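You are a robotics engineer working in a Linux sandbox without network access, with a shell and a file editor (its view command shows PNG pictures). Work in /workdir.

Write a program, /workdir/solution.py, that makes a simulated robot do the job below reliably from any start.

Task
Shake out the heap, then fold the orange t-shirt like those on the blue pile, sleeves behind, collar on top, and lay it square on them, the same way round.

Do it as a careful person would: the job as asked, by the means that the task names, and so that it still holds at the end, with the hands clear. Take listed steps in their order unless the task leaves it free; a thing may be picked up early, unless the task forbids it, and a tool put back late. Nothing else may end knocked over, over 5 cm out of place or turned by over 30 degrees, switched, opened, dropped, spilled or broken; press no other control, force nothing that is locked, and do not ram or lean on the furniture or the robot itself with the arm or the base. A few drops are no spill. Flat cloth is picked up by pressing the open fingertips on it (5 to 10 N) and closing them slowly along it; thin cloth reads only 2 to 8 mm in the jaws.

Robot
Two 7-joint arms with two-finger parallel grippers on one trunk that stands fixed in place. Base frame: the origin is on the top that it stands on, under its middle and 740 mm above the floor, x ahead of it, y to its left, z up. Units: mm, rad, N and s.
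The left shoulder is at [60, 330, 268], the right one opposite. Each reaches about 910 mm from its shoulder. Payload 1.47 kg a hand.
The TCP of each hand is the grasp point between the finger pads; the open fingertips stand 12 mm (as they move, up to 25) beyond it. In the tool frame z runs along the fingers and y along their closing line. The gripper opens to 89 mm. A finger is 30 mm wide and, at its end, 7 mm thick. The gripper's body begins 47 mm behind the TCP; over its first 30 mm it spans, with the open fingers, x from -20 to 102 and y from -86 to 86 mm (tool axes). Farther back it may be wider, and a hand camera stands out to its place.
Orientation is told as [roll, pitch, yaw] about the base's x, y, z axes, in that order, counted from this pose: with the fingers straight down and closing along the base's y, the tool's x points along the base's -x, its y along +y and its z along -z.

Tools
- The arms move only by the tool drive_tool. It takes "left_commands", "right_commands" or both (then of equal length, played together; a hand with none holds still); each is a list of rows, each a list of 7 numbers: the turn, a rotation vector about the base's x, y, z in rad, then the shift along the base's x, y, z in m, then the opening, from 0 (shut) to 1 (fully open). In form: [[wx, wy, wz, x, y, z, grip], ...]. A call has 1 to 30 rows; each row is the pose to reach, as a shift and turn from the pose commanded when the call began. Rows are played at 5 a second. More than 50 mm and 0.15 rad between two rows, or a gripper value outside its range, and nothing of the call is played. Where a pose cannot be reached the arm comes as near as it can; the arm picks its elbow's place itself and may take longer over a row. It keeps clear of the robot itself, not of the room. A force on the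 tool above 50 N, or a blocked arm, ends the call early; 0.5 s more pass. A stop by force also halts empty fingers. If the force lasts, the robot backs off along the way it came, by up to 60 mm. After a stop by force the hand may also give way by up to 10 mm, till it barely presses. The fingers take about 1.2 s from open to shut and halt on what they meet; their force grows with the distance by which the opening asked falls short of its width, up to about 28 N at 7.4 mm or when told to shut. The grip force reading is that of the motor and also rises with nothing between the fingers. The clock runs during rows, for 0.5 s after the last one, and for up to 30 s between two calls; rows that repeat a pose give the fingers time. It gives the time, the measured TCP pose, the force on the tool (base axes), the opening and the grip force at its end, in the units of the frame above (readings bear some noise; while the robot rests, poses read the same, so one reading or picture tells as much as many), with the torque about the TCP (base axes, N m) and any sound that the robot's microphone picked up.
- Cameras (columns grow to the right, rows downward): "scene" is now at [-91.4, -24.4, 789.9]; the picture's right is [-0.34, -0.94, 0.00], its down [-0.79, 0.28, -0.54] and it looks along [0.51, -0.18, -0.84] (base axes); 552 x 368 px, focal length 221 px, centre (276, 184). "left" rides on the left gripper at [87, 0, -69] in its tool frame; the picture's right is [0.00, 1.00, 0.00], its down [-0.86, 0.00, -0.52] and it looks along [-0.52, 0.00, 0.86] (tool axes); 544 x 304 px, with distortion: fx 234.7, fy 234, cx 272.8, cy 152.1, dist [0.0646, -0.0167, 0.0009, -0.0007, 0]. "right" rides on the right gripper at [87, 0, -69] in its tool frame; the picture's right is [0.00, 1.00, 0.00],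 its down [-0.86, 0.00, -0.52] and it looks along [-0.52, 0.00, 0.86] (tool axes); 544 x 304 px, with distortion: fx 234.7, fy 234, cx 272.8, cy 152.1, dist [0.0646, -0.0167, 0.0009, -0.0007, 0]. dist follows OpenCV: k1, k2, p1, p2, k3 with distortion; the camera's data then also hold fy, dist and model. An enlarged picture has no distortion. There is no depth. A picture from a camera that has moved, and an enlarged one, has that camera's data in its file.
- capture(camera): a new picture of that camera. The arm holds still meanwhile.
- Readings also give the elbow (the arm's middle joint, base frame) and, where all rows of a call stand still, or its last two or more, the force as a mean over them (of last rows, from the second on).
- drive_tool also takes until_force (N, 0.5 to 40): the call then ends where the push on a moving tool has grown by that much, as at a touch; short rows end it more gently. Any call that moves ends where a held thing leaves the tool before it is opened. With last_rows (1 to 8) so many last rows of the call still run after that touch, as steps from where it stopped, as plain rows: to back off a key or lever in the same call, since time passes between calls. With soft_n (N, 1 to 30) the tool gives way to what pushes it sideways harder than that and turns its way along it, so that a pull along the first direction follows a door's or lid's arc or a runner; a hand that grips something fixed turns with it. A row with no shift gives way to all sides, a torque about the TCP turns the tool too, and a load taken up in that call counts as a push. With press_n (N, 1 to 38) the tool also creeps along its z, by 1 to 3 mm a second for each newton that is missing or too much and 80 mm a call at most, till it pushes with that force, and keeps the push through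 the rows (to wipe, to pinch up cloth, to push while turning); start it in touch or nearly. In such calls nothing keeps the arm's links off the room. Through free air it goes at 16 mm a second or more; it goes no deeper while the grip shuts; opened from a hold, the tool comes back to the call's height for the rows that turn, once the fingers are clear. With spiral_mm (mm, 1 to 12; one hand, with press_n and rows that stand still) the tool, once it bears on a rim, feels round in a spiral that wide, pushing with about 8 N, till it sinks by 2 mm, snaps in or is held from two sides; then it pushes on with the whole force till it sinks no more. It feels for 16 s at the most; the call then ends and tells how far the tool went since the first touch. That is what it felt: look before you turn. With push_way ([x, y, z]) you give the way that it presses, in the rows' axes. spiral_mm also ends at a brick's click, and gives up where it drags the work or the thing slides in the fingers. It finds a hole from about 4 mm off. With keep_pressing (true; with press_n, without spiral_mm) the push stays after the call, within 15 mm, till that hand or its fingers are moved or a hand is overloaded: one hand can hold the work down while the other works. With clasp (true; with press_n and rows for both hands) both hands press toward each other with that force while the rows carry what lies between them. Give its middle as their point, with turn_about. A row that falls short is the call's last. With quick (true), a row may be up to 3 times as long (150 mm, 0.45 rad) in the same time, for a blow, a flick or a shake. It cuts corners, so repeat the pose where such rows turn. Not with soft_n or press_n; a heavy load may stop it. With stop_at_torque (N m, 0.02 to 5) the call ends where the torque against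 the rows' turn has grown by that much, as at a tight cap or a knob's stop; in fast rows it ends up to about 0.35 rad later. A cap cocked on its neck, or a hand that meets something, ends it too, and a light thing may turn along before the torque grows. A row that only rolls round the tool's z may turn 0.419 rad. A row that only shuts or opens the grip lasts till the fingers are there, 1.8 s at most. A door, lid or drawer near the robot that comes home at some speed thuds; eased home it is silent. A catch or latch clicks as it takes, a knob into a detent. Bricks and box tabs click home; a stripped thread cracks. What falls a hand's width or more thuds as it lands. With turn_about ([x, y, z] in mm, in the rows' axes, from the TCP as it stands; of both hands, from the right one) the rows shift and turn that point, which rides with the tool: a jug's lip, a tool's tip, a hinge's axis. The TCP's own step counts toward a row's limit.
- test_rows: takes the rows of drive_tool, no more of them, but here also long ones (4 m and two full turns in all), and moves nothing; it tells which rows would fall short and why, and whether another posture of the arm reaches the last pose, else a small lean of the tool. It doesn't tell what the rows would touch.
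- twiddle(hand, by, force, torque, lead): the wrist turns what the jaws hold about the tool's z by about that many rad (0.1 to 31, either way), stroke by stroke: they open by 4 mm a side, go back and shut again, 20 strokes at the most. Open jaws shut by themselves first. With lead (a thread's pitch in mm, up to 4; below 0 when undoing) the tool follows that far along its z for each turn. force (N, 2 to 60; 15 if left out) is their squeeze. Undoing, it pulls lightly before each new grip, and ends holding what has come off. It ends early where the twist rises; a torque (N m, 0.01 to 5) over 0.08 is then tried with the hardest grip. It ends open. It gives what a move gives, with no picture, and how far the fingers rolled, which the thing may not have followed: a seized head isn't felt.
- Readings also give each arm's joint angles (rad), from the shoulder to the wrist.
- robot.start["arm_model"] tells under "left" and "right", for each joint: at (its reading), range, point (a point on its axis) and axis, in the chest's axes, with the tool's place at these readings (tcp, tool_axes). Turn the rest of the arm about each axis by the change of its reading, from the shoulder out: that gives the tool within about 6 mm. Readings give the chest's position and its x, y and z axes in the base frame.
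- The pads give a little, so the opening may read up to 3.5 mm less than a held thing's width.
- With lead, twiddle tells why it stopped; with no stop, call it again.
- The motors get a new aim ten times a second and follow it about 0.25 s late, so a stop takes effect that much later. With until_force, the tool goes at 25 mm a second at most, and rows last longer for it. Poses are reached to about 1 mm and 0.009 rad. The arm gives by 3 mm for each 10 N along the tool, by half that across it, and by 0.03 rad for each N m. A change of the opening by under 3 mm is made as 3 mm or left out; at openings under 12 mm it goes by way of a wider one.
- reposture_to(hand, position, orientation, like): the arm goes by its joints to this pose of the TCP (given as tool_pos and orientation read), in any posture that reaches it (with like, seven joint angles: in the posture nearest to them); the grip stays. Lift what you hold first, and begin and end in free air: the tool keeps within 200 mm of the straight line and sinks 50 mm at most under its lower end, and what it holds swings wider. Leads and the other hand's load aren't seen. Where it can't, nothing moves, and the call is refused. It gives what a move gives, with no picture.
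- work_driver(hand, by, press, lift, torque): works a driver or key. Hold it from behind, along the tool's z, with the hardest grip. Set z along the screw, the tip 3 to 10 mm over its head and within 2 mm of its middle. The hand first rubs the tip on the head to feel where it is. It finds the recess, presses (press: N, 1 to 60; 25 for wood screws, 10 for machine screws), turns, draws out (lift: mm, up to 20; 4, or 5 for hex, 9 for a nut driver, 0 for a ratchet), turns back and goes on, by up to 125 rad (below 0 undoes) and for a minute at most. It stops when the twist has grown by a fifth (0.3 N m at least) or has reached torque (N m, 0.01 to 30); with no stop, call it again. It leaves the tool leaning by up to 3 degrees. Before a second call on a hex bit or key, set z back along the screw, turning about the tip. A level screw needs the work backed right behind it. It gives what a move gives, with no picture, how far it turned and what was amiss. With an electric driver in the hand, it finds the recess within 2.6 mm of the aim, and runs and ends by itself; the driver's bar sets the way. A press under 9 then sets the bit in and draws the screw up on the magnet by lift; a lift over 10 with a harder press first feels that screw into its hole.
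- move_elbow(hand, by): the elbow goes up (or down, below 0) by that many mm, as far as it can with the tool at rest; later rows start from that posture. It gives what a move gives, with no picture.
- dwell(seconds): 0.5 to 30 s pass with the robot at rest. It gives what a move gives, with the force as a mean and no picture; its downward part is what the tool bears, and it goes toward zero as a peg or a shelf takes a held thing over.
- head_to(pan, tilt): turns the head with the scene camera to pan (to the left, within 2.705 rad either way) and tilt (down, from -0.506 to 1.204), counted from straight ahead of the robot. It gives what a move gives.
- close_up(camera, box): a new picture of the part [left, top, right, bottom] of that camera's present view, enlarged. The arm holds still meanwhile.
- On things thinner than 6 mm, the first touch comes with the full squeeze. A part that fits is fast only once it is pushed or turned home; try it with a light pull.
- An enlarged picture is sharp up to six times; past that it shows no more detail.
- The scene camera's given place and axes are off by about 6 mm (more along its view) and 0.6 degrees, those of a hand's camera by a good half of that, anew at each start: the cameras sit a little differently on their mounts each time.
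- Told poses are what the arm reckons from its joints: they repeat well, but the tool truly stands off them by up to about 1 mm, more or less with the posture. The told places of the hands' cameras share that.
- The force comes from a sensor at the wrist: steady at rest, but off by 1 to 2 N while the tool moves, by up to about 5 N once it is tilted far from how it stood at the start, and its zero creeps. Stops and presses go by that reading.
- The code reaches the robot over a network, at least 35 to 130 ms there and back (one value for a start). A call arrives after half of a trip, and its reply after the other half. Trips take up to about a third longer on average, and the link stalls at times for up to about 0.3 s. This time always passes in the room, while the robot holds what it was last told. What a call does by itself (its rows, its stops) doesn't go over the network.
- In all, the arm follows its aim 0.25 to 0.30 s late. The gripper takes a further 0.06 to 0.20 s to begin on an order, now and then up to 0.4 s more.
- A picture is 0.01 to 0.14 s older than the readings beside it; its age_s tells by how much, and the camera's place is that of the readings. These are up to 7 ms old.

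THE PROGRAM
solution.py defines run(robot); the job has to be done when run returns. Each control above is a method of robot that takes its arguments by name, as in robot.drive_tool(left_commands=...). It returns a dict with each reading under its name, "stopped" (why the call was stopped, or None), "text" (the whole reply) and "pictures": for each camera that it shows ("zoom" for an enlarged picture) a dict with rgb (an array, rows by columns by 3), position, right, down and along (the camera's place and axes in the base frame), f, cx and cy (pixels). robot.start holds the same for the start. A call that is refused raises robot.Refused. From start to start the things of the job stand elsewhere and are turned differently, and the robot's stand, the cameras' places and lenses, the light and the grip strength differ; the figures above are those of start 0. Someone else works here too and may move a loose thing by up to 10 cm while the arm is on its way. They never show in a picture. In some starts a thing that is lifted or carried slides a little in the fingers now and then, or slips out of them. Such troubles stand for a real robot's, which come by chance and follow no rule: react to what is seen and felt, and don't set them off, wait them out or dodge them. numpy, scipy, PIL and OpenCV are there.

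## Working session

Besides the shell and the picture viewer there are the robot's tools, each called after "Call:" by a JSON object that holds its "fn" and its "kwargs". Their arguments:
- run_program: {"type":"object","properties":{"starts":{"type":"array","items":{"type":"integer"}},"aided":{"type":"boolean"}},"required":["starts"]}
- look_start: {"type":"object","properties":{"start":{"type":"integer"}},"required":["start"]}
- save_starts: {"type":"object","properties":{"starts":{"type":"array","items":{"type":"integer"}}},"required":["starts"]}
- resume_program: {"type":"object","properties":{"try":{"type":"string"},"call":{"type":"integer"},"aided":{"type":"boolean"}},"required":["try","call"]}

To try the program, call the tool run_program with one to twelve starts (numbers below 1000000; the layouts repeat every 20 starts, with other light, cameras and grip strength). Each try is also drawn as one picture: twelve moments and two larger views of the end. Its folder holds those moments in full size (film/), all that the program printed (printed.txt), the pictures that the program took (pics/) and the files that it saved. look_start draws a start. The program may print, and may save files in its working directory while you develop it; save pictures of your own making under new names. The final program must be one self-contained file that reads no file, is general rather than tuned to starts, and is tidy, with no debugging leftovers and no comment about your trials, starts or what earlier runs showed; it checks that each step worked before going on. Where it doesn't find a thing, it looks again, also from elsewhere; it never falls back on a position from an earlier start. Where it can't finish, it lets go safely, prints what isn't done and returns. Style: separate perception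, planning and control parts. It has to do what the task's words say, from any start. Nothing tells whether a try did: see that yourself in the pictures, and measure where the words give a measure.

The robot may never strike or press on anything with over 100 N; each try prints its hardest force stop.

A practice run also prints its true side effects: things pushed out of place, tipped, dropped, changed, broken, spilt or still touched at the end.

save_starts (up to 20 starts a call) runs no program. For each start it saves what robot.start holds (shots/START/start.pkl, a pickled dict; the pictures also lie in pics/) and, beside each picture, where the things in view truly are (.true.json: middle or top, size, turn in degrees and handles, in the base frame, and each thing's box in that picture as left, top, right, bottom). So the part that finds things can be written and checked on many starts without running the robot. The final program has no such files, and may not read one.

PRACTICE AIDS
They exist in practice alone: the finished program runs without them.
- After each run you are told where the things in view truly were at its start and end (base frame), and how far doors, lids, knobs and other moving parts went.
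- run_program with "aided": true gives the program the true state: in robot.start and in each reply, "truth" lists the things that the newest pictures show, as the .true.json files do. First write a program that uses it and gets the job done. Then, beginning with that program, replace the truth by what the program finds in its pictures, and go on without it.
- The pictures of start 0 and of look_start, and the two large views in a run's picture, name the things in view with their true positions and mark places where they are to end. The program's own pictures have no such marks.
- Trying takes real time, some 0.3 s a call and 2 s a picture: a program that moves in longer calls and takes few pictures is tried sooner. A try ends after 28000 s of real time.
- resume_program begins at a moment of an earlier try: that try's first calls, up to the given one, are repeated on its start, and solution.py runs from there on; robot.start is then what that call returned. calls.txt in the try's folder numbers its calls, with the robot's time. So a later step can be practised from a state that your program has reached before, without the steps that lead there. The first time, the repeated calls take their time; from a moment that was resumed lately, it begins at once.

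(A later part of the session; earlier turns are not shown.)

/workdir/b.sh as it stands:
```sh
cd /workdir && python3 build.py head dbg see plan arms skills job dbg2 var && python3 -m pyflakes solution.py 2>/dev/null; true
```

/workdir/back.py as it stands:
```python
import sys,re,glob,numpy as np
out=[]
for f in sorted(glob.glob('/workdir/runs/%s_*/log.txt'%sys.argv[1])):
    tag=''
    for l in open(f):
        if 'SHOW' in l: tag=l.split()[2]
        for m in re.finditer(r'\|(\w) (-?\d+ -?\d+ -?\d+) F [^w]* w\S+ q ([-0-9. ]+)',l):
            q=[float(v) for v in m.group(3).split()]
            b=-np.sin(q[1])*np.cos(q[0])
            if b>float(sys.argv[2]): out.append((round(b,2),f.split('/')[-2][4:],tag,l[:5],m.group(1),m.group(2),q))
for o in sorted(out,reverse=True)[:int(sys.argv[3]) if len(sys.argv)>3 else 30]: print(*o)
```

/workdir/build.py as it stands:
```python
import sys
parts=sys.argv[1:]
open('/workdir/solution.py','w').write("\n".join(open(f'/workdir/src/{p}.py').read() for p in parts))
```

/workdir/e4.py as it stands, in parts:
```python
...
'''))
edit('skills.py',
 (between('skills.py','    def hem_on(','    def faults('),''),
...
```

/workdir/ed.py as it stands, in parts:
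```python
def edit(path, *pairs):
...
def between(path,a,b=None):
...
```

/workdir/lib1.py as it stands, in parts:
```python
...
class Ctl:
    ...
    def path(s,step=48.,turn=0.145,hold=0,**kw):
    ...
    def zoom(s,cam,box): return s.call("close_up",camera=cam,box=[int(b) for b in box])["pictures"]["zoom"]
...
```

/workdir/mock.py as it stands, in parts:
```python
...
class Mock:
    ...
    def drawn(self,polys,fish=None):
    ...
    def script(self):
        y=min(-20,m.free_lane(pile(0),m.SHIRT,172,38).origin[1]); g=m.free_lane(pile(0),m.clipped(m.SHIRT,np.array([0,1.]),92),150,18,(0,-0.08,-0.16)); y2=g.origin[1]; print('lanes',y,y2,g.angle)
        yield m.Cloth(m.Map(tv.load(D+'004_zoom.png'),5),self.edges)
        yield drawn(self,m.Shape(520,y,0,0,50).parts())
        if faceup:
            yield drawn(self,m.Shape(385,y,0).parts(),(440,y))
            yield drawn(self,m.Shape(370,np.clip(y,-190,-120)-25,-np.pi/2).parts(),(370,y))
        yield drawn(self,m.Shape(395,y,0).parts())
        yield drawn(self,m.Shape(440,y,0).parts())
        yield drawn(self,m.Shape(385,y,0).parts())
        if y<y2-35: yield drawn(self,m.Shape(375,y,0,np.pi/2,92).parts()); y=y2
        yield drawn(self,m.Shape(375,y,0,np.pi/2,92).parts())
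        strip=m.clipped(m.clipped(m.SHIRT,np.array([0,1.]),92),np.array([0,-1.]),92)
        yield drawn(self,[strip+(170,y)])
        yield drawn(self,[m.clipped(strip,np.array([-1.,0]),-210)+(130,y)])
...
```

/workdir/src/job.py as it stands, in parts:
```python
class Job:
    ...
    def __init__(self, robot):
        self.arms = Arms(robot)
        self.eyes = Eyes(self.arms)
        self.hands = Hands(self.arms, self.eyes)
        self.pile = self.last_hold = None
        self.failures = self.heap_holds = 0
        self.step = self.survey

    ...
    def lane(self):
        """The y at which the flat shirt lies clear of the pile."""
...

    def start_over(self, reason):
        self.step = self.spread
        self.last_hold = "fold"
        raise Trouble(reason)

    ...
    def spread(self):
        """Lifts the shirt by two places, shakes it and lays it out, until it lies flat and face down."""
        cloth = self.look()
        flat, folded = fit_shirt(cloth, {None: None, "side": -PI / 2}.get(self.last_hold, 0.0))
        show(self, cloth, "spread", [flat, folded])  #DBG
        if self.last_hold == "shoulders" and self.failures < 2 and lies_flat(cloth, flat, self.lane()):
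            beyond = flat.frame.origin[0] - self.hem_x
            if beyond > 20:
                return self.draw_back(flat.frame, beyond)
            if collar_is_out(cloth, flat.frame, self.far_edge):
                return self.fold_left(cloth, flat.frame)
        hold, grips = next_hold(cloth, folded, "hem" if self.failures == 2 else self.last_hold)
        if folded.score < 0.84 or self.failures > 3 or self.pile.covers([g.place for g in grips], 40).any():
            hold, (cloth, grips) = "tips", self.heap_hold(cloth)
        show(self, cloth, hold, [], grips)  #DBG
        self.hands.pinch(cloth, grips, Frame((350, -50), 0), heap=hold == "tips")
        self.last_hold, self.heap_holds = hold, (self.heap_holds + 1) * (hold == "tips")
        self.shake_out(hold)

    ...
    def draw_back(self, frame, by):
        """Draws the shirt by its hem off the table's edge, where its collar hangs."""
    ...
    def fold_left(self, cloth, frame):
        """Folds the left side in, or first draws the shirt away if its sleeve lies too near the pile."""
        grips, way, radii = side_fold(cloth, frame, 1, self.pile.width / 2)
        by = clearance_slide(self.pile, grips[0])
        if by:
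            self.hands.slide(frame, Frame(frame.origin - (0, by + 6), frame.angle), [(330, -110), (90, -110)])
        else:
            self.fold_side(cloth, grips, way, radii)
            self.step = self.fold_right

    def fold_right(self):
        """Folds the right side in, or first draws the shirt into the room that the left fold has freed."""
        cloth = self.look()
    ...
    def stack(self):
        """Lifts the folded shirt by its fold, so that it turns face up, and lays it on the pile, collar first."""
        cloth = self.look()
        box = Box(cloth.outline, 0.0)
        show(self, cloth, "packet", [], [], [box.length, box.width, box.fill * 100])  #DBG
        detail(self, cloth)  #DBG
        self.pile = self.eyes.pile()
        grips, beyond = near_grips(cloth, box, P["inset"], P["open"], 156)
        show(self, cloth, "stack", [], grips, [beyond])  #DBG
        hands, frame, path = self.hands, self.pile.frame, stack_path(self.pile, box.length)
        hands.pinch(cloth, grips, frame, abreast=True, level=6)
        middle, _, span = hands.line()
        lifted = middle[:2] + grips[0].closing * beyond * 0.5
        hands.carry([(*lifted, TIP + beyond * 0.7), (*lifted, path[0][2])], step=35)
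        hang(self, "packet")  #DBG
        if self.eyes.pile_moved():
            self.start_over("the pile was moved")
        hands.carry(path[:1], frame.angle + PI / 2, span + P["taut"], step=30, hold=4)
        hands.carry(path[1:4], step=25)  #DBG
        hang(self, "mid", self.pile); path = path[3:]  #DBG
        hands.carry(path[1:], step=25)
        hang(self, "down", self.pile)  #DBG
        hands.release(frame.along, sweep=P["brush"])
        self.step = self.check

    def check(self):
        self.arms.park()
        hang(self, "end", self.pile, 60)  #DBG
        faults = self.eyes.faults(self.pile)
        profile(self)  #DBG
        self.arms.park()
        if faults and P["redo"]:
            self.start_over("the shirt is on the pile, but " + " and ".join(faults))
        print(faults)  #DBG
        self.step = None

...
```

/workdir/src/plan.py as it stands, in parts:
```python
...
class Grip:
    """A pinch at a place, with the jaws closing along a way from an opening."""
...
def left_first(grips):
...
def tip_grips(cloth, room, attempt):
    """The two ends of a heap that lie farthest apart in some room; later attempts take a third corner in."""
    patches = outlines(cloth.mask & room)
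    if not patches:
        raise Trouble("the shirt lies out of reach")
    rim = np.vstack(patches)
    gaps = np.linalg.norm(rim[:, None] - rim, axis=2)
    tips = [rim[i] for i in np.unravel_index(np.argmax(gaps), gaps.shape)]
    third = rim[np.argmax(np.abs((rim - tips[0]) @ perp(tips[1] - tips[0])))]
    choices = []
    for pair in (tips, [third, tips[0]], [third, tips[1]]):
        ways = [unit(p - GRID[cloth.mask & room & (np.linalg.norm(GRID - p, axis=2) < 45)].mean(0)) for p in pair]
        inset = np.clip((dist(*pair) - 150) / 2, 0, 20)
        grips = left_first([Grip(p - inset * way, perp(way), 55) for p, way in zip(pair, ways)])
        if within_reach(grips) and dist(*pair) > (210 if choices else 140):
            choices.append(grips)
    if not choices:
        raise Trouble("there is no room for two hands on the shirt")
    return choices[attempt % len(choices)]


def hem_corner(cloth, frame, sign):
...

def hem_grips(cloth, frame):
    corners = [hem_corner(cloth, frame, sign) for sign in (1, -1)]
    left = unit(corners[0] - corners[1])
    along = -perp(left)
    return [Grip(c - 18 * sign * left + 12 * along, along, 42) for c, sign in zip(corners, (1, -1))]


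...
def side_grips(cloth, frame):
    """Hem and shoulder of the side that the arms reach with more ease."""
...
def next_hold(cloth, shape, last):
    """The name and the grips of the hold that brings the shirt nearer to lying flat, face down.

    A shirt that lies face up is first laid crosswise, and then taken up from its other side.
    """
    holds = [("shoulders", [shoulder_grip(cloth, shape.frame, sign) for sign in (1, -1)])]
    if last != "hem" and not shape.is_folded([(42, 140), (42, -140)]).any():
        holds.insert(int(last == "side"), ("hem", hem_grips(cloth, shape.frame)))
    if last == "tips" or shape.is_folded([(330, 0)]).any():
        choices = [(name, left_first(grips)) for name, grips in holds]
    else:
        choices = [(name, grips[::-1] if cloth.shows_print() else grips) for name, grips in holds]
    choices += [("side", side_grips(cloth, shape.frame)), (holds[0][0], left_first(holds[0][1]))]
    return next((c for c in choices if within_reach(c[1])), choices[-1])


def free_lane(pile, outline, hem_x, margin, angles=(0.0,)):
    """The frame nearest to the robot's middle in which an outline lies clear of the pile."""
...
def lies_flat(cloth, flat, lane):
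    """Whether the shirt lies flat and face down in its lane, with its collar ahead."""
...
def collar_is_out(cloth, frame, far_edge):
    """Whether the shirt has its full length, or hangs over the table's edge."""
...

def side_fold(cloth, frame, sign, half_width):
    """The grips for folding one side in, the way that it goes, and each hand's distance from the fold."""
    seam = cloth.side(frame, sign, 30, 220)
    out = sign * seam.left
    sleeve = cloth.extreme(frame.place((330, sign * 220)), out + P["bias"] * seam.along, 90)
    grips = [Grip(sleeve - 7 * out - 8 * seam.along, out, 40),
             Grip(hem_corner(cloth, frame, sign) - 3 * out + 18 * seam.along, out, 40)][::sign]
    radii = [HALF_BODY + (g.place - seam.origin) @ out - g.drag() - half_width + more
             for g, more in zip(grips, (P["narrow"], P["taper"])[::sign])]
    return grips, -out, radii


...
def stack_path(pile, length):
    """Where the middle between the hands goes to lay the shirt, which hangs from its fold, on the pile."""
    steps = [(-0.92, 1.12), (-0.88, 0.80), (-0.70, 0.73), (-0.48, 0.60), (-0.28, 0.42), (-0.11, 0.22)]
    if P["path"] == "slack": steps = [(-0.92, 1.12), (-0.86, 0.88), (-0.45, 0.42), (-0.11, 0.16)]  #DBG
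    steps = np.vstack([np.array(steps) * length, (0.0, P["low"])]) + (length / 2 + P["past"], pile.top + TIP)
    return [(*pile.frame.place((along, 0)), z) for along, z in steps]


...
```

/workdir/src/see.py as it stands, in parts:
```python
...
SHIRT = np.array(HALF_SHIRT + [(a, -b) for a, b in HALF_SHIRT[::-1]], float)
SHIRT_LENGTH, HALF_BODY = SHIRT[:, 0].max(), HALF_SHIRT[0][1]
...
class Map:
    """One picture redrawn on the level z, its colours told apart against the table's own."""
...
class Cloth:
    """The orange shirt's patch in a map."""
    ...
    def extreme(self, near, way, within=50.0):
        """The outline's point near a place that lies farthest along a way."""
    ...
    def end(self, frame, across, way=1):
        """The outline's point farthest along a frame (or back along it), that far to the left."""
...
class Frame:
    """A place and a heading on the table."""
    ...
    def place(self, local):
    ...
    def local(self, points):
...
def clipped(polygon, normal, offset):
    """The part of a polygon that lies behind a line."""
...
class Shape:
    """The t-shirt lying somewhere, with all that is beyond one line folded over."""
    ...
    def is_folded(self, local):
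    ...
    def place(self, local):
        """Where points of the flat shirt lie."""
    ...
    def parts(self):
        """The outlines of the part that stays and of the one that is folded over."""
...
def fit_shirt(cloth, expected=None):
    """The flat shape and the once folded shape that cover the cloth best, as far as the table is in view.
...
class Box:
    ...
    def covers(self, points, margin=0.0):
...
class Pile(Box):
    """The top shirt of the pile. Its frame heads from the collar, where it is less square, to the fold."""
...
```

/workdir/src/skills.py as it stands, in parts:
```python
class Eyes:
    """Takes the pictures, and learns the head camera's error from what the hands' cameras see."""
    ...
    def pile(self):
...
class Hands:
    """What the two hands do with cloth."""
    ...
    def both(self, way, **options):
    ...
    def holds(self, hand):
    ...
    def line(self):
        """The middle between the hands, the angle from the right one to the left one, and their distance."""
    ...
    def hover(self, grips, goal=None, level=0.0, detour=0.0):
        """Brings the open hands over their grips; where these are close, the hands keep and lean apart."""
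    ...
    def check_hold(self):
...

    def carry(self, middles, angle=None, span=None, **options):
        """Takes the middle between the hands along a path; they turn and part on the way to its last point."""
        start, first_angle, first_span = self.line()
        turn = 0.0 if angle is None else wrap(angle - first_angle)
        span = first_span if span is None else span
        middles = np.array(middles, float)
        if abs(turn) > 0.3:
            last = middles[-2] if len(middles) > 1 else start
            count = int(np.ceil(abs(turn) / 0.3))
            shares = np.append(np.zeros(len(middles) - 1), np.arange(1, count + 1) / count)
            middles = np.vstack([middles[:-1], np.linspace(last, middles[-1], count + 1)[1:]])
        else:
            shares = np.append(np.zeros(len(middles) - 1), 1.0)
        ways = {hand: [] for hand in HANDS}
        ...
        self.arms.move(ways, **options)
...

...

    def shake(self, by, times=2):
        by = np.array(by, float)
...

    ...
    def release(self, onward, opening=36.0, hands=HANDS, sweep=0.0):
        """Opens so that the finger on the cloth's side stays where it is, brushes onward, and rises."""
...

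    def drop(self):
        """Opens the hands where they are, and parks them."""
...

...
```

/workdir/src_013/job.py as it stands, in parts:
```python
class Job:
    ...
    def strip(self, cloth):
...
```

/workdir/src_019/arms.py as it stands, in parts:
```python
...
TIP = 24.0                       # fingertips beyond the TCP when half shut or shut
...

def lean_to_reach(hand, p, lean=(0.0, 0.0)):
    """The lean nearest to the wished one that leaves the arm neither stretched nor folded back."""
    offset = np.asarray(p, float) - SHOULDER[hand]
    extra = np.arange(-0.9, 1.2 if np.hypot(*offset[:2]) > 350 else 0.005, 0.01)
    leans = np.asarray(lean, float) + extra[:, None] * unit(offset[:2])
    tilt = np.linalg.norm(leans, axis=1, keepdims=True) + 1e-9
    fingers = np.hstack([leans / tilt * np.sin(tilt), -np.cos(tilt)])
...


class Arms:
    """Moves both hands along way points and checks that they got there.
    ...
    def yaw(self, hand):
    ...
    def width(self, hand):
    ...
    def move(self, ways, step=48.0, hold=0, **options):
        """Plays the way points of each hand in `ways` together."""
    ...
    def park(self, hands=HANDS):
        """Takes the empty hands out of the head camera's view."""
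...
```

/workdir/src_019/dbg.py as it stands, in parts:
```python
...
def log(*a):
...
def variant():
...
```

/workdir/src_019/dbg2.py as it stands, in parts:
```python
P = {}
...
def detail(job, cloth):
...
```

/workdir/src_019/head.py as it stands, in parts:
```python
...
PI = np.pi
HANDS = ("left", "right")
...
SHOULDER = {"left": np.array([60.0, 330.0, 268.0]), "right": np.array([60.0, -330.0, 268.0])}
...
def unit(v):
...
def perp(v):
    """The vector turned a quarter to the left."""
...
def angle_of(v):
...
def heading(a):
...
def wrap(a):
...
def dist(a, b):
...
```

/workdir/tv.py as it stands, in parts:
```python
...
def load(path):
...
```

```bash
cd /workdir && cp -r src src_021 && cat > e5.py <<'EOF'
from ed import edit, between
edit("plan.py",
 ('''    third = rim[np.argmax(np.abs((rim - tips[0]) @ perp(tips[1] - tips[0])))]
''', '''    along, across = np.abs(Frame(np.mean(tips, axis=0), angle_of(tips[1] - tips[0])).local(rim)).T
    third = rim[np.argmax(across + 0.4 * along * (across > 0.5 * across.max()))]
'''),
 ('''def hem_grips(cloth, frame):''', '''def hem_is_clear(cloth, frame):
    """Whether the hem shows as a straight edge of its full width."""
    left, right = (hem_corner(cloth, frame, sign) for sign in (1, -1))
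    hem = Frame((left + right) / 2, angle_of(left - right) - PI / 2)
    edge = hem.local([cloth.end(hem, across, -1) for across in range(-120, 121, 30)])[:, 0]
    return abs(dist(left, right) - 2 * HALF_BODY) < 30 and np.abs(edge).max() < 18


def hem_grips(cloth, frame):'''),
 ('''    if last != "hem" and not shape.is_folded([(42, 140), (42, -140)]).any():
        holds.insert(int(last == "side"), ("hem", hem_grips(cloth, shape.frame)))
''', '''    if last == "side":
        holds.append(("hem", hem_grips(cloth, shape.frame)))
    elif last not in ("hem", "flat") and not shape.is_folded([(42, 140), (42, -140)]).any():
        holds.insert(0, ("hem", hem_grips(cloth, shape.frame)))
'''),
 ('''    choices += [("side", side_grips(cloth, shape.frame)), (holds[0][0], left_first(holds[0][1]))]
''', '''    if last != "side":
        choices.append(("side", side_grips(cloth, shape.frame)))
    choices += [(name, left_first(grips)) for name, grips in holds]
'''),
 ('''def side_fold(cloth''', '''def sleeve_tip(cloth, frame, sign):
    return cloth.extreme(frame.place((330, sign * 220)), sign * frame.left + 0.4 * frame.along, 90)


def sleeves_are_out(cloth, frame, right_edge):
    """Whether both sleeves have their full length, or hang over the table's edge."""
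    tips = np.array([sleeve_tip(cloth, frame, sign) for sign in (1, -1)])
    log("  SLEEVES", frame.local(tips).round().tolist(), tips[1, 1])  #DBG
    return ((np.abs(frame.local(tips)[:, 1]) > 214) | (tips[:, 1] < right_edge + 6)).all()


def sleeve_strokes(frame, pile):
    """The strokes that smooth the sleeves from the shoulders outward, as far as the pile leaves room."""
    strokes = [np.linspace(*frame.place([(350, sign * 125), (292, sign * 245)]), 30) for sign in (1, -1)]
    return [(stroke[0], stroke[~pile.covers(stroke, 40)][-1]) for stroke in strokes]


def side_fold(cloth'''),
 ('''    sleeve = cloth.extreme(frame.place((330, sign * 220)), out + P["bias"] * seam.along, 90)
    grips = [Grip(sleeve - 7''', '''    grips = [Grip(sleeve_tip(cloth, frame, sign) - 7'''),
 ('''    if P["path"] == "slack": steps = [(-0.92, 1.12), (-0.86, 0.88), (-0.45, 0.42), (-0.11, 0.16)]  #DBG
''', '''    if P["path"] == "glance": steps = [(-1.0, 1.12), (-0.80, 0.86), (-0.63, 0.70), (-0.45, 0.54), (-0.27, 0.38), (-0.11, 0.21)]  #DBG
'''))
edit("arms.py",
 ('''def lean_to_reach(hand, p, lean=(0.0, 0.0)):
    """The lean nearest to the wished one that leaves the arm neither stretched nor folded back."""
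    offset = np.asarray(p, float) - SHOULDER[hand]
    extra = np.arange(-0.9, 1.2 if np.hypot(*offset[:2]) > 350 else 0.005, 0.01)
    leans = np.asarray(lean, float) + extra[:, None] * unit(offset[:2])
''', '''def lean_to_reach(hand, p, lean, way=None):
    """The lean nearest to the wished one that leaves the arm neither stretched nor folded back.

    What has to be added goes along a given way, if that is of any use, else along the arm.
    """
    offset = np.asarray(p, float) - SHOULDER[hand]
    if way is None or way @ unit(offset[:2]) < 0.5:
        way = unit(offset[:2])
    extra = np.arange(-0.9, 1.2 if np.hypot(*offset[:2]) > 350 else 0.005, 0.01)
    leans = np.asarray(lean, float) + extra[:, None] * way
'''))
edit("skills.py",
 (between("skills.py", "    def carry(", "    def shake("), '''    def carry(self, middles, angle=None, span=None, inward=None, **options):
        """Takes the middle between the hands along a path; they turn and part on the way to its last point.

        With an inward lean given, the fingers keep it, so that they don't shear the cloth between them.
        """
        start, first_angle, first_span = self.line()
        turn = 0.0 if angle is None else wrap(angle - first_angle)
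        span = first_span if span is None else span
        last = middles[-2] if len(middles) > 1 else start
        count = max(1, int(np.ceil(abs(turn) / 0.3)))
        shares = np.append(np.zeros(len(middles) - 1), np.arange(1, count + 1) / count)
        ways = {hand: [] for hand in HANDS}
        for middle, share in zip([*middles[:-1], *np.linspace(last, middles[-1], count + 1)[1:]], shares):
            left = heading(first_angle + share * turn)
            for hand, sign in zip(HANDS, (1, -1)):
                p = middle + np.append(sign * left * (first_span + share * (span - first_span)) / 2, 0.0)
                ways[hand].append(dict(p=p, yaw=self.arms.yaw(hand) + share * turn))
                if inward is not None:
                    ways[hand][-1]["lean"] = lean_to_reach(hand, p, -sign * inward * left, -perp(left))
        self.arms.move(ways, **options)
        self.check_hold()

'''),
 ('''    def drop(self):''', '''    def smooth(self, strokes):
        """Draws the fingertips along two strokes, just over flat cloth, so that they take along what stands up."""
        self.hover([Grip(start, unit(end - start), 18) for start, end in strokes])
        self.both([dict(z=70), dict(z=TIP + 14), dict(z=TIP + P["graze"], n=2)], step=60)
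        self.arms.move({hand: [dict(p=end)] for hand, (_, end) in zip(HANDS, strokes)}, step=20)
        self.both([dict(by=(0, 0, 95))])

    def drop(self):'''))
edit("job.py",
 ('''        self.failures = self.heap_holds = 0
''', '''        self.failures = self.heap_holds = self.sleeve_shakes = self.tries = 0
        self.smoothed = False
'''),
 ('''        self.last_hold = "fold"
        raise''', '''        self.last_hold, self.sleeve_shakes = "fold", 0
        raise'''),
 (between("job.py", '''        if self.last_hold == "shoulders" and self.failures''', "            hold, (cloth, grips) ="), '''        last = "hem" if self.failures == 2 else self.last_hold
        if last == "shoulders" and self.failures < 2 and lies_flat(cloth, flat, self.lane()):
            beyond = flat.frame.origin[0] - self.hem_x
            if beyond > 20:
                return self.draw_back(flat.frame, beyond)
            if collar_is_out(cloth, flat.frame, self.far_edge):
                if self.smoothed or sleeves_are_out(cloth, flat.frame, self.eyes.edges[1]) or self.sleeve_shakes > 1:
                    return self.fold_left(cloth, flat.frame)
                last, self.sleeve_shakes = "flat", self.sleeve_shakes + 1
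        hold, grips = next_hold(cloth, folded, last)
        shapeless = folded.score < (0.72 if hem_is_clear(cloth, folded.frame) else 0.84)
        if shapeless or self.failures > 3 or self.pile.covers([g.place for g in grips], 40).any():
'''),
 ('''        self.last_hold, self.heap_holds = hold,''', '''        self.smoothed = False
        self.last_hold, self.heap_holds = hold,'''),
 ('''(90, -110)])
        else:''', '''(90, -110)])
        elif not self.smoothed:
            detail(self, cloth)  #DBG
            self.hands.smooth(sleeve_strokes(frame, self.pile))
            self.smoothed = True
        else:
            detail(self, cloth)  #DBG'''),
 ('''span + P["taut"], step=30, hold=4)
        hands.carry(path[1:4], step=25)  #DBG''', '''span + P["taut"], P["inward"], step=30, hold=4)
        hands.carry(path[1:4], inward=P["inward"], step=25)  #DBG'''),
 ('''hands.carry(path[1:], step=25)''', '''hands.carry(path[1:], inward=P["inward"], step=25)'''),
 ('''        if faults and P["redo"]:
''', '''        self.tries += 1
        if P["redo"] == 2 and self.tries == 1: faults = faults + ["test"]; P["path"] = "glance"  #DBG
        if faults and P["redo"] and self.tries < 2:
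'''))
EOF
python3 e5.py && cat > src/var.py <<'EOF'
FIRST_RUN = 18
VARIANTS = dict(inset=[5], open=[36], low=[18], sweep=[25], taut=[4], brush=[15], short=[0.3], shoulder=[152], redo=[0], steps=[18],
  more=[-5], past=[-15], narrow=[5], taper=[19], path=["taut", "glance"], inward=[0.13, 0.13, 0.25], graze=[7, 7, 7, 5, 5, 5], resume=["fold_half"], last=["fold"], edge=[0])
EOF
sh b.sh; cat > cal.py <<'EOF'
import os, sys, glob, re, numpy as np
sys.path.insert(0, "/workdir"); import tv
os.chdir("/tmp"); import solution as S
S.P.update({k:v[0] for k,v in S.VARIANTS.items()})
def cloth(f):
    return S.Cloth(S.Map(tv.load(f), 5), (580., -422.))
def looks(d):
    "zoom pictures that go with the SHOW ... spread lines"
    z = sorted(glob.glob(d + "/pics/*zoom.png"))[1:]
    return z
for d in sorted(glob.glob("/workdir/runs/021_*") + glob.glob("/workdir/runs/019_*")):
    for k, f in enumerate(looks(d)[:9]):
        try: c = cloth(f)
        except S.Trouble: continue
        flat, fo = S.fit_shirt(c, 0.0)
        tips = np.array([S.sleeve_tip(c, flat.frame, s) for s in (1, -1)])
        print(d[-12:], k, "%.2f %.2f" % (flat.score, fo.score), "hem clear", S.hem_is_clear(c, fo.frame), flat.frame.local(tips).round().tolist() if flat.score > 0.925 and flat.frame.origin[0] < 190 else "")
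EOF
python3 cal.py
```

```text
019_start132 0 0.35 0.59 hem clear False 
019_start132 1 0.87 0.90 hem clear True 
019_start132 2 0.92 0.95 hem clear False 
019_start132 3 0.96 0.97 hem clear False 
019_start132 4 0.97 0.97 hem clear False [[315.0, 224.0], [356.0, -195.0]]
019_start132 5 0.87 0.98 hem clear False 
019_start132 6 0.78 0.97 hem clear False 
019_start132 7 0.78 0.97 hem clear False 
019_start132 8 0.54 0.92 hem clear False 
019_start156 0 0.36 0.59 hem clear False 
019_start156 1 0.92 0.95 hem clear True 
019_start156 2 0.91 0.94 hem clear True 
019_start156 3 0.96 0.98 hem clear True 
019_start156 4 0.97 0.97 hem clear False [[344.0, 252.0], [344.0, -235.0]]
019_start156 5 0.97 0.97 hem clear False [[334.0, 253.0], [342.0, -227.0]]
019_start156 6 0.86 0.99 hem clear False 
019_start156 7 0.80 0.98 hem clear False 
019_start156 8 0.55 0.92 hem clear False 
019_start173 0 0.33 0.52 hem clear False 
019_start173 1 0.82 0.91 hem clear True 
019_start173 2 0.90 0.94 hem clear True 
019_start173 3 0.98 0.98 hem clear True 
019_start173 4 0.98 0.99 hem clear True [[333.0, 223.0], [330.0, -235.0]]
019_start173 5 0.77 0.98 hem clear False 
019_start173 6 0.77 0.98 hem clear False 
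019_start173 7 0.55 0.91 hem clear False 
019_start173 8 0.55 0.90 hem clear False 
019_start180 0 0.34 0.55 hem clear False 
019_start180 1 0.86 0.90 hem clear True 
019_start180 2 0.94 0.96 hem clear True [[359.0, 185.0], [360.0, -177.0]]
019_start180 3 0.96 0.97 hem clear True 
019_start180 4 0.97 0.97 hem clear True [[344.0, 246.0], [353.0, -211.0]]
019_start180 5 0.75 0.99 hem clear False 
019_start180 6 0.51 0.90 hem clear False 
019_start180 7 0.51 0.91 hem clear False 
019_start180 8 0.57 0.97 hem clear False 
019_start218 0 0.35 0.57 hem clear False 
019_start218 1 0.88 0.90 hem clear True 
019_start218 2 0.95 0.97 hem clear True [[367.0, 181.0], [331.0, -201.0]]
019_start218 3 0.98 0.98 hem clear True 
019_start218 4 0.98 0.98 hem clear True [[332.0, 238.0], [326.0, -224.0]]
019_start218 5 0.75 0.99 hem clear False 
019_start218 6 0.76 0.98 hem clear False 
019_start218 7 0.53 0.91 hem clear False 
019_start218 8 0.53 0.91 hem clear False 
019_start223 0 0.36 0.59 hem clear False 
019_start223 1 0.90 0.92 hem clear True 
019_start223 2 0.93 0.95 hem clear True [[361.0, 192.0], [345.0, -194.0]]
019_start223 3 0.98 0.98 hem clear True 
019_start223 4 0.97 0.97 hem clear True [[345.0, 248.0], [314.0, -238.0]]
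019_start223 5 0.97 0.97 hem clear True [[339.0, 251.0], [313.0, -237.0]]
019_start223 6 0.77 0.98 hem clear False 
019_start223 7 0.77 0.98 hem clear False 
019_start223 8 0.54 0.92 hem clear False 
021_start252 0 0.32 0.54 hem clear False 
021_start252 1 0.83 0.89 hem clear True 
021_start252 2 0.93 0.95 hem clear False [[336.0, 213.0], [327.0, -179.0]]
021_start252 3 0.96 0.97 hem clear True 
021_start252 4 0.96 0.97 hem clear False [[362.0, 199.0], [368.0, -197.0]]
021_start252 5 0.87 0.97 hem clear False 
021_start252 6 0.75 0.96 hem clear False 
021_start252 7 0.48 0.88 hem clear False 
021_start252 8 0.48 0.88 hem clear False 
021_start273 0 0.34 0.56 hem clear False 
021_start273 1 0.92 0.95 hem clear True 
021_start273 2 0.90 0.94 hem clear True 
021_start273 3 0.97 0.97 hem clear True 
021_start273 4 0.96 0.97 hem clear True [[338.0, 240.0], [349.0, -223.0]]
021_start273 5 0.76 0.97 hem clear False 
021_start273 6 0.75 0.97 hem clear False 
021_start273 7 0.52 0.91 hem clear False 
021_start273 8 0.52 0.91 hem clear False 
021_start287 0 0.38 0.63 hem clear False 
021_start287 1 0.84 0.88 hem clear True 
021_start287 2 0.94 0.96 hem clear True [[301.0, 215.0], [367.0, -196.0]]
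021_start287 3 0.96 0.97 hem clear True 
021_start287 4 0.91 0.94 hem clear True 
021_start287 5 0.97 0.98 hem clear True 
021_start287 6 0.97 0.97 hem clear True [[317.0, 226.0], [347.0, -240.0]]
021_start287 7 0.79 0.98 hem clear False 
021_start287 8 0.78 0.98 hem clear False 
021_start309 0 0.39 0.63 hem clear False 
021_start309 1 0.83 0.91 hem clear False 
021_start309 2 0.93 0.95 hem clear True [[311.0, 192.0], [377.0, -193.0]]
021_start309 3 0.96 0.97 hem clear True 
021_start309 4 0.93 0.95 hem clear True [[347.0, 198.0], [335.0, -216.0]]
021_start309 5 0.97 0.97 hem clear True 
021_start309 6 0.96 0.96 hem clear True [[335.0, 252.0], [342.0, -241.0]]
021_start309 7 0.96 0.96 hem clear False [[327.0, 257.0], [347.0, -238.0]]
021_start309 8 0.82 0.98 hem clear False 
021_start322 0 0.35 0.55 hem clear False 
021_start322 1 0.78 0.82 hem clear True 
021_start322 2 0.82 0.90 hem clear False 
021_start322 3 0.73 0.92 hem clear False 
021_start322 4 0.87 0.87 hem clear False 
021_start322 5 0.80 0.88 hem clear False 
021_start322 6 0.93 0.96 hem clear True 
021_start322 7 0.94 0.96 hem clear True [[351.0, 203.0], [372.0, -199.0]]
021_start322 8 0.72 0.96 hem clear False 
021_start341 0 0.33 0.53 hem clear False 
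021_start341 1 0.72 0.84 hem clear True 
021_start341 2 0.86 0.86 hem clear True 
021_start341 3 0.83 0.94 hem clear False 
021_start341 4 0.81 0.85 hem clear False 
021_start341 5 0.84 0.91 hem clear False 
021_start341 6 0.84 0.90 hem clear False 
021_start341 7 0.88 0.94 hem clear True 
021_start341 8 0.90 0.96 hem clear True 
```

```bash
cd /workdir && for a in "1 346 220 112" "21 375 380 124 f" "41 401 180 61"; do python3 mock.py $a 2>&1 | tail -2; done; cat > src/x_stack.py <<'EOF'
P = dict(past=-15, low=18, path="glance")
PILES={0:(375,380,124),1:(354,228,77),2:(367,308,93),3:(419,251,96),4:(394,373,120),5:(361,370,75),6:(446,333,90),7:(417,223,79),8:(355,379,88),9:(394,207,90),10:(403,256,96),11:(374,275,101),12:(401,180,61),13:(346,220,112),14:(416,265,92),15:(374,304,72),16:(405,191,90),17:(388,360,117),18:(395,329,60),19:(370,333,98)}
def run(robot):
    arms = Arms(robot); eyes = Eyes(arms); hands = Hands(arms, eyes)
    hands.check_hold = lambda: None
    mode = variant() // 20 % 6
    for k in [(13, 0, 5, 9), (11, 4, 18, 12), (1, 17, 8, 7)][mode % 3]:
        x, y, a = PILES[k]
        pile = Pile(Frame((x, y), np.radians(a - 90)).place([(-110,60),(-95,92),(110,92),(110,-92),(-95,-92),(-110,-60)]), 42.)
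        inward = (0.13, 0.25)[mode // 3]
        lane = free_lane(pile, clipped(SHIRT, np.array([0, 1.]), 92), 160, 18, (0, -0.08, -0.16))
        grips = [Grip(lane.place((225, s * 78)), lane.along, 36) for s in (1, -1)]
        arms.park()
        log("CASE", k, inward)
        try:
            hands.hover(grips, pile.frame, 100)
            hands.both([dict(w=0)])
            middle, _, span = hands.line(); path = stack_path(pile, 222)
            hands.carry([(*(middle[:2] + lane.along * 100), path[0][2])], span=156)
            hands.carry(path[:1], pile.frame.angle + PI / 2, 160, inward, step=30, hold=4)
            for i in (1, 3, 5):
                hands.carry(path[i:i + 2], inward=inward, step=25)
                log("  LEAN", [[round(float(v), 2) for v in pile.frame.local(pile.frame.origin + arms.pose[h][4:6])] for h in HANDS], [round(dist(arms.reply[h + "_tool_pos"], arms.pose[h][:3])) for h in HANDS])
            hands.release(pile.frame.along, sweep=15)
        except (Trouble, robot.Refused) as e:
            log("  TROUBLE", e); print(k, str(e)[:50])
            arms.move({h: [dict(z=330)] for h in HANDS})
    arms.park()
EOF
python3 build.py head dbg see plan arms skills x_stack
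```

```text
CRASH StopIteration()
mock ok 248.9000000000002
CRASH StopIteration()
mock ok 276.9000000000003
CRASH StopIteration()
mock ok 250.50000000000023
```

Call:
{"fn": "run_program", "kwargs": {"starts": [6,26,46,66,86,106], "aided": true}}

```text
start 6: the program ran to its end; ended at 122 s after 55 calls; force stops 0; side effects: none; picture: runs/022_start6/film.png
truly, at the start (base frame, mm): orange t-shirt middle [392.0, -119.0, 32.0], its own corners (two of the hem, then the upper outer ends) [[471.0, -115.0, 1.0], [399.0, -124.0, 1.0], [343.0, -21.0, 1.0], [447.0, -196.0, 1.0]], the middle of its top edge [308.0, -97.0, 5.0], 20% lying open
truly, at the end (base frame, mm): orange t-shirt middle [392.0, -119.0, 32.0], its own corners (two of the hem, then the upper outer ends) [[471.0, -115.0, 1.0], [399.0, -124.0, 1.0], [343.0, -21.0, 1.0], [447.0, -196.0, 1.0]], the middle of its top edge [308.0, -97.0, 5.0], 20% lying open; folded blue t-shirt middle [446.0, 333.0, 31.0], turned 90.0 degrees; folded blue t-shirt middle [436.0, 330.0, 10.0], turned 88.0 degrees

start 26: the program ran to its end; ended at 121 s after 55 calls; force stops 0; side effects: none; picture: runs/022_start26/film.png
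truly, at the start (base frame, mm): orange t-shirt middle [392.0, -119.0, 32.0], its own corners (two of the hem, then the upper outer ends) [[471.0, -115.0, 1.0], [399.0, -124.0, 1.0], [343.0, -21.0, 1.0], [447.0, -196.0, 1.0]], the middle of its top edge [308.0, -97.0, 5.0], 20% lying open
truly, at the end (base frame, mm): orange t-shirt middle [392.0, -119.0, 32.0], its own corners (two of the hem, then the upper outer ends) [[471.0, -115.0, 1.0], [399.0, -124.0, 1.0], [343.0, -21.0, 1.0], [447.0, -196.0, 1.0]], the middle of its top edge [308.0, -97.0, 5.0], 20% lying open; folded blue t-shirt middle [446.0, 334.0, 31.0], turned 90.0 degrees; folded blue t-shirt middle [436.0, 331.0, 10.0], turned 88.0 degrees

start 46: the program ran to its end; ended at 117 s after 55 calls; force stops 0; side effects: none; picture: runs/022_start46/film.png
truly, at the start (base frame, mm): orange t-shirt middle [392.0, -119.0, 32.0], its own corners (two of the hem, then the upper outer ends) [[471.0, -115.0, 1.0], [399.0, -124.0, 1.0], [343.0, -21.0, 1.0], [447.0, -196.0, 1.0]], the middle of its top edge [308.0, -97.0, 5.0], 20% lying open
truly, at the end (base frame, mm): orange t-shirt middle [392.0, -119.0, 32.0], its own corners (two of the hem, then the upper outer ends) [[471.0, -115.0, 1.0], [399.0, -124.0, 1.0], [343.0, -21.0, 1.0], [447.0, -196.0, 1.0]], the middle of its top edge [308.0, -97.0, 5.0], 20% lying open; folded blue t-shirt middle [446.0, 333.0, 31.0], turned 90.0 degrees; folded blue t-shirt middle [436.0, 330.0, 10.0], turned 88.0 degrees; yellow dish towel middle [181.0, 691.0, 29.0], its own corners [[67.0, 745.0, 6.0], [165.0, 699.0, 1.0], [259.0, 643.0, 1.0], [150.0, 630.0, 1.0]], 16% lying open

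start 66: the program ran to its end; ended at 116 s after 55 calls; force stops 0; side effects: none; picture: runs/022_start66/film.png
truly, at the start (base frame, mm): orange t-shirt middle [392.0, -119.0, 32.0], its own corners (two of the hem, then the upper outer ends) [[471.0, -115.0, 1.0], [399.0, -124.0, 1.0], [343.0, -21.0, 1.0], [447.0, -196.0, 1.0]], the middle of its top edge [308.0, -97.0, 5.0], 20% lying open
truly, at the end (base frame, mm): orange t-shirt middle [392.0, -119.0, 32.0], its own corners (two of the hem, then the upper outer ends) [[471.0, -115.0, 1.0], [399.0, -124.0, 1.0], [343.0, -21.0, 1.0], [447.0, -196.0, 1.0]], the middle of its top edge [308.0, -97.0, 5.0], 20% lying open; folded blue t-shirt middle [446.0, 334.0, 31.0], turned 90.0 degrees; folded blue t-shirt middle [436.0, 331.0, 10.0], turned 88.0 degrees; yellow dish towel middle [180.0, 691.0, 29.0], its own corners [[67.0, 745.0, 6.0], [165.0, 699.0, 1.0], [259.0, 643.0, 1.0], [150.0, 630.0, 1.0]], 16% lying open

start 86: the program ran to its end; ended at 126 s after 55 calls; force stops 0; side effects: none; picture: runs/022_start86/film.png
truly, at the start (base frame, mm): orange t-shirt middle [392.0, -119.0, 32.0], its own corners (two of the hem, then the upper outer ends) [[471.0, -115.0, 1.0], [399.0, -124.0, 1.0], [343.0, -21.0, 1.0], [447.0, -196.0, 1.0]], the middle of its top edge [308.0, -97.0, 5.0], 20% lying open
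truly, at the end (base frame, mm): orange t-shirt middle [392.0, -119.0, 32.0], its own corners (two of the hem, then the upper outer ends) [[471.0, -115.0, 1.0], [399.0, -124.0, 1.0], [343.0, -21.0, 1.0], [447.0, -196.0, 1.0]], the middle of its top edge [308.0, -97.0, 5.0], 20% lying open; folded blue t-shirt middle [446.0, 334.0, 31.0], turned 90.0 degrees; folded blue t-shirt middle [436.0, 330.0, 10.0], turned 88.0 degrees; yellow dish towel middle [180.0, 691.0, 29.0], its own corners [[67.0, 745.0, 6.0], [165.0, 699.0, 1.0], [259.0, 643.0, 1.0], [150.0, 630.0, 1.0]], 16% lying open

start 106: the program ran to its end; ended at 112 s after 55 calls; force stops 0; side effects: none; picture: runs/022_start106/film.png
truly, at the start (base frame, mm): orange t-shirt middle [392.0, -119.0, 32.0], its own corners (two of the hem, then the upper outer ends) [[471.0, -115.0, 1.0], [399.0, -124.0, 1.0], [343.0, -21.0, 1.0], [447.0, -196.0, 1.0]], the middle of its top edge [308.0, -97.0, 5.0], 20% lying open
truly, at the end (base frame, mm): orange t-shirt middle [392.0, -119.0, 32.0], its own corners (two of the hem, then the upper outer ends) [[471.0, -115.0, 1.0], [399.0, -124.0, 1.0], [343.0, -21.0, 1.0], [447.0, -196.0, 1.0]], the middle of its top edge [308.0, -97.0, 5.0], 20% lying open; folded blue t-shirt middle [446.0, 333.0, 31.0], turned 90.0 degrees; folded blue t-shirt middle [436.0, 330.0, 10.0], turned 88.0 degrees; yellow dish towel middle [181.0, 691.0, 29.0], its own corners [[67.0, 745.0, 6.0], [165.0, 699.0, 1.0], [259.0, 643.0, 1.0], [150.0, 630.0, 1.0]], 16% lying open
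```

```bash
cd /workdir; for d in runs/022_start{6,26,46,66}; do grep -E "CASE|LEAN|TROUBLE" $d/log.txt | sed 's/  LEAN//' | tr '\n' ' ' | sed 's/CASE/\nCASE/g'; done; echo; python3 back.py 022 0.55 3; python3 - <<'EOF'
import re,glob
for d in sorted(glob.glob('/workdir/runs/022_*')):
    mx=0;q7=0
    for l in open(d+'/log.txt'):
        for f in re.findall(r"F (-?[\d.]+) (-?[\d.]+) (-?[\d.]+) w[\d.]+ q (?:-?[\d.]+ ){6}(-?[\d.]+)",l):
            mx=max(mx,max(abs(float(v)) for v in f[:3])); q7=max(q7,abs(float(f[3])))
    print(d[-12:],mx,q7)
EOF
tail -5 tmp/mock_start1/log.txt | cut -c1-200; grep -E "SHOW|SLEEVES" tmp/mock_start1/log.txt | cut -c1-80
```

```text
CASE 13 0.13  [[-0.48, -0.13], [-0.0, 0.13]] [1, 0]  [[-0.04, -0.13], [-0.0, 0.13]] [1, 1]  [[0.0, -0.13], [-0.0, 0.13]] [1, 1] 
CASE 0 0.13  [[-0.28, -0.13], [0.08, 0.13]] [1, 1]  [[0.0, -0.13], [0.32, 0.13]] [1, 1]  [[0.0, -0.13], [0.62, 0.13]] [1, 1] 
CASE 5 0.13  [[-0.0, -0.13], [0.0, 0.13]] [1, 0]  [[-0.0, -0.13], [0.0, 0.13]] [1, 1]  [[-0.0, -0.13], [0.0, 0.13]] [1, 0] 
CASE 9 0.13  [[-0.1, -0.13], [0.0, 0.13]] [0, 1]  [[0.0, -0.13], [0.0, 0.13]] [1, 0]  [[0.0, -0.13], [0.0, 0.13]] [0, 1] 
CASE 11 0.13  [[-0.25, -0.13], [0.0, 0.13]] [0, 1]  [[-0.0, -0.13], [0.0, 0.13]] [0, 1]  [[-0.0, -0.13], [0.0, 0.13]] [1, 1] 
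CASE 4 0.13  [[-0.19, -0.13], [0.07, 0.13]] [1, 1]  [[-0.0, -0.13], [0.31, 0.13]] [1, 0]  [[-0.0, -0.13], [0.6, 0.13]] [0, 1] 
CASE 18 0.13  [[0.0, -0.13], [-0.0, 0.13]] [1, 1]  [[0.0, -0.13], [-0.0, 0.13]] [1, 0]  [[0.0, -0.13], [-0.0, 0.13]] [0, 1] 
CASE 12 0.13  [[0.0, -0.13], [0.0, 0.13]] [1, 1]  [[0.0, -0.13], [0.0, 0.13]] [1, 0]  [[0.0, -0.13], [0.0, 0.13]] [1, 1] 
CASE 1 0.13  [[-0.16, -0.13], [0.0, 0.13]] [1, 1]  [[-0.0, -0.13], [0.0, 0.13]] [1, 1]  [[-0.0, -0.13], [0.0, 0.13]] [1, 1] 
CASE 17 0.13  [[-0.22, -0.13], [-0.0, 0.13]] [1, 1]  [[0.0, -0.13], [0.22, 0.13]] [1, 2]  [[0.0, -0.13], [0.47, 0.13]] [1, 1] 
CASE 8 0.13  [[-0.06, -0.13], [-0.0, 0.13]] [1, 1]  [[0.0, -0.13], [-0.0, 0.13]] [1, 1]  [[0.0, -0.13], [0.03, 0.18]] [1, 1] 
CASE 7 0.13  [[0.0, -0.13], [-0.0, 0.13]] [0, 1]  [[0.0, -0.13], [-0.0, 0.13]] [1, 1]  [[0.0, -0.13], [-0.0, 0.13]] [1, 1] 
CASE 13 0.25  [[-0.51, -0.25], [0.0, 0.25]] [0, 0]  [[-0.06, -0.25], [0.0, 0.25]] [0, 1]  [[-0.0, -0.25], [0.0, 0.25]] [0, 1] 
CASE 0 0.25  [[-0.28, -0.25], [0.01, 0.25]] [1, 1]  [[0.0, -0.25], [0.27, 0.25]] [1, 1]  [[0.0, -0.25], [0.56, 0.25]] [0, 0] 
CASE 5 0.25  [[0.0, -0.25], [-0.0, 0.25]] [1, 1]  [[0.0, -0.25], [-0.0, 0.25]] [1, 1]  [[0.0, -0.25], [-0.0, 0.25]] [1, 1] 
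CASE 9 0.25  [[-0.1, -0.25], [0.0, 0.25]] [1, 0]  [[0.0, -0.25], [0.0, 0.25]] [0, 1]  [[0.0, -0.25], [0.0, 0.25]] [1, 1] 
0.56 start86  [23]  l 317 428 220 [-0.1, -0.6, -0.4, 2.5, 0.0, 1.3, 1.7]
0.56 start66  [35]  l 265 485 313 [0.0, -0.6, -0.5, 2.2, -0.2, 1.7, 0.9]
0.56 start66  [23]  l 296 431 220 [-0.1, -0.6, -0.5, 2.5, 0.0, 1.4, 1.7]
022_start106 0.9 3.0
/022_start26 0.6 3.0
/022_start46 0.6 3.0
s/022_start6 0.8 3.1
/022_start66 1.0 3.1
/022_start86 0.7 3.0
    c=self.last=next(self.gen); return c
                ~~~~^^^^^^^^^^
StopIteration

wall 01:26:02
  SHOW 1 spread 0.340 0.527 [ 333. -160.   13.    0.  400.] [ 658. -300.  160.  
  SHOW 2 tips  print 0.0
  SHOW 3 spread 0.842 0.995 [ 293. -120.    0.    0.  400.] [ 294. -119.    0.  
  SHOW 4 hem  print 0.0
  SHOW 5 spread 0.994 0.994 [ 169. -119.    0.    0.  400.] [ 170. -119.    0.  
  SHOW 6 shoulders  print 0.0
  SHOW 7 spread 0.993 0.995 [ 218. -119.    0.    0.  400.] [ 216. -118.    0.  
  SHOW 8 spread 0.993 0.994 [ 160. -119.    0.    0.  400.] [ 160. -120.    0.  
  SLEEVES [[324.0, 227.0], [324.0, -229.0]] -348.0
  SHOW 10 spread 0.766 0.995 [ 148. -132.    0.    0.  400.] [ 151. -121.    0. 
  SHOW 11 shoulders  print 0.0
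  SHOW 12 spread 0.764 0.997 [148. -22.   0.   0. 400.] [151. -11.   0.  90.  90
  SHOW 13 shoulders  print 0.0
  SHOW 14 spread 0.534 0.924 [198. -86.  25.   0. 400.] [171.  59.   0.  90.  21
  SHOW 15 shoulders  print 0.0
  SHOW 16 spread 0.513 0.881 [341.  -0.  -0.   0. 400.] [339.  97.   3.  89. -25
  SHOW 17 shoulders  print 0.0
```

```bash
cd /workdir && python3 - <<'EOF'
import re,glob,pickle
s=pickle.load(open('shots/0/start.pkl','rb'))
print([j['range'] for j in s['arm_model']['left']['joints']] if 'joints' in s['arm_model']['left'] else s['arm_model']['left'].keys())
for d in sorted(glob.glob('/workdir/runs/022_*'))+sorted(glob.glob('/workdir/runs/021_*')):
    case=None
    for l in open(d+'/log.txt'):
        if l.startswith('CASE'): case=l.strip()
        if 'SHOW' in l: case=l[:22]
        for f in re.findall(r"\|(\w) (-?\d+ -?\d+ -?\d+) F .*? q ((?:-?[\d.]+ ){6})(-?[\d.]+)",l):
            if abs(float(f[3]))>=2.9: print(d[-12:],case,l[:6],f)
EOF
sed -i 's/        yield drawn(self,m.Shape(385,y,0).parts())\n        if y<y2/XX/' mock.py; python3 - <<'EOF'
s=open('/workdir/mock.py').read()
s=s.replace("        if y<y2-35: yield","        yield drawn(self,m.Shape(385,y,0).parts())\n        if y<y2-35: yield")
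open('/workdir/mock.py','w').write(s)
EOF
sh b.sh; for a in "1 346 220 112" "21 375 380 124 f" "41 401 180 61"; do python3 mock.py $a 2>&1 | tail -2; done
```

```text
dict_keys(['at', 'range', 'point', 'axis', 'slides', 'tcp', 'tool_axes'])
022_start106 CASE 1 0.25 [11] d ('r', '371 136 150', '0.3 0.3 0.7 2.1 -0.2 0.6 ', '2.9')
022_start106 CASE 8 0.25 [35] d ('r', '227 297 314', '0.8 0.5 0.7 1.3 -0.3 1.2 ', '3.0')
022_start106 CASE 8 0.25 [36] d ('r', '309 294 221', '0.7 0.6 0.6 1.4 -0.3 1.0 ', '3.0')
/022_start26 CASE 12 0.13 [48] d ('r', '251 168 314', '0.3 0.1 1.0 1.7 -0.1 1.2 ', '3.0')
/022_start26 CASE 12 0.13 [49] d ('r', '323 128 221', '0.2 0.2 0.9 2.0 -0.2 0.9 ', '3.0')
/022_start26 CASE 12 0.13 [50] d ('r', '392 90 150', '0.2 0.3 0.8 2.0 -0.3 0.8 ', '3.0')
/022_start26 CASE 12 0.13 [51] d ('r', '445 61 84', '0.3 0.4 0.5 2.0 -0.3 0.6 ', '3.0')
/022_start26 CASE 12 0.13 [52] d ('r', '474 44 189', '0.3 0.3 0.5 1.9 -0.1 0.9 ', '2.9')
/022_start26 CASE 12 0.13 [53] r ('r', '474 44 189', '0.3 0.3 0.5 1.9 -0.1 0.9 ', '2.9')
/022_start46 CASE 1 0.13 [9] dr ('r', '213 175 314', '0.4 0.1 0.9 1.8 -0.1 1.2 ', '2.9')
/022_start46 CASE 1 0.13 [10] d ('r', '293 156 221', '0.4 0.2 0.8 1.9 -0.1 0.9 ', '2.9')
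/022_start46 CASE 1 0.13 [11] d ('r', '372 138 150', '0.4 0.4 0.6 1.9 -0.2 0.8 ', '2.9')
/022_start46 CASE 1 0.13 [12] d ('r', '429 125 84', '0.4 0.6 0.6 1.9 -0.4 0.7 ', '2.9')
/022_start46 CASE 8 0.13 [35] d ('r', '226 300 315', '0.9 0.6 0.6 1.1 -0.4 1.4 ', '3.0')
/022_start46 CASE 8 0.13 [36] d ('r', '308 297 222', '0.8 0.7 0.6 1.2 -0.4 1.2 ', '3.0')
/022_start46 CASE 8 0.13 [37] d ('r', '389 294 151', '0.8 0.9 0.6 1.1 -0.4 1.2 ', '2.9')
/022_start46 CASE 7 0.13 [48] d ('r', '277 166 314', '0.5 0.1 0.7 1.7 -0.1 1.2 ', '2.9')
/022_start46 CASE 7 0.13 [49] d ('r', '358 151 221', '0.4 0.3 0.6 1.8 -0.1 1.0 ', '2.9')
s/022_start6 CASE 5 0.13 [35] d ('r', '217 320 314', '1.0 0.6 0.7 1.1 -0.4 1.4 ', '3.0')
s/022_start6 CASE 5 0.13 [36] d ('r', '297 301 221', '0.8 0.7 0.6 1.2 -0.4 1.2 ', '3.0')
s/022_start6 CASE 5 0.13 [37] d ('r', '374 280 150', '0.7 0.8 0.6 1.2 -0.4 1.1 ', '3.1')
s/022_start6 CASE 5 0.13 [38] d ('r', '432 265 84', '0.7 0.9 0.5 1.2 -0.4 1.0 ', '3.0')
s/022_start6 CASE 5 0.13 [39] d ('r', '463 255 189', '0.7 0.8 0.5 1.0 -0.4 1.2 ', '3.0')
s/022_start6 CASE 5 0.13 [40] r ('r', '463 254 189', '0.7 0.8 0.5 1.0 -0.4 1.2 ', '3.0')
/022_start66 CASE 5 0.25 [35] d ('r', '216 319 314', '0.9 0.6 0.7 1.2 -0.4 1.2 ', '3.1')
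/022_start66 CASE 5 0.25 [36] d ('r', '296 297 221', '0.8 0.6 0.6 1.4 -0.4 1.0 ', '3.1')
/022_start66 CASE 5 0.25 [37] d ('r', '373 276 150', '0.7 0.7 0.4 1.5 -0.3 0.8 ', '3.0')
/022_start66 CASE 5 0.25 [38] d ('r', '431 261 84', '0.7 0.8 0.3 1.4 -0.2 0.7 ', '2.9')
/022_start66 CASE 5 0.25 [39] d ('r', '464 253 189', '0.7 0.7 0.3 1.2 -0.2 1.0 ', '2.9')
/022_start66 CASE 5 0.25 [40] r ('r', '464 253 189', '0.7 0.7 0.3 1.2 -0.2 1.0 ', '2.9')
/022_start86 CASE 12 0.25 [48] d ('r', '249 166 314', '0.1 -0.0 1.1 1.9 0.0 1.0 ', '2.9')
/022_start86 CASE 12 0.25 [49] d ('r', '322 126 221', '0.1 0.0 1.0 2.1 -0.0 0.7 ', '2.9')
/022_start86 CASE 12 0.25 [50] d ('r', '391 88 150', '0.1 0.2 0.8 2.2 -0.2 0.6 ', '3.0')
/022_start86 CASE 12 0.25 [51] d ('r', '443 59 83', '0.3 0.4 0.5 2.2 -0.2 0.4 ', '3.0')
021_start287   SHOW 22 stack 212 pr [217]  ('r', '296 159 318', '0.2 0.2 1.0 1.7 -0.1 1.3 ', '2.9')
021_start287   SHOW 22 stack 212 pr [218]  ('r', '392 142 203', '0.2 0.4 0.8 1.7 -0.3 1.0 ', '2.9')
021_start322   SHOW 24 stack 206 pr [241]  ('r', '264 219 314', '0.6 0.3 0.7 1.5 -0.2 1.3 ', '2.9')
[]
mock ok 248.8000000000002
[]
mock ok 291.6000000000003
[]
mock ok 249.6000000000002
```

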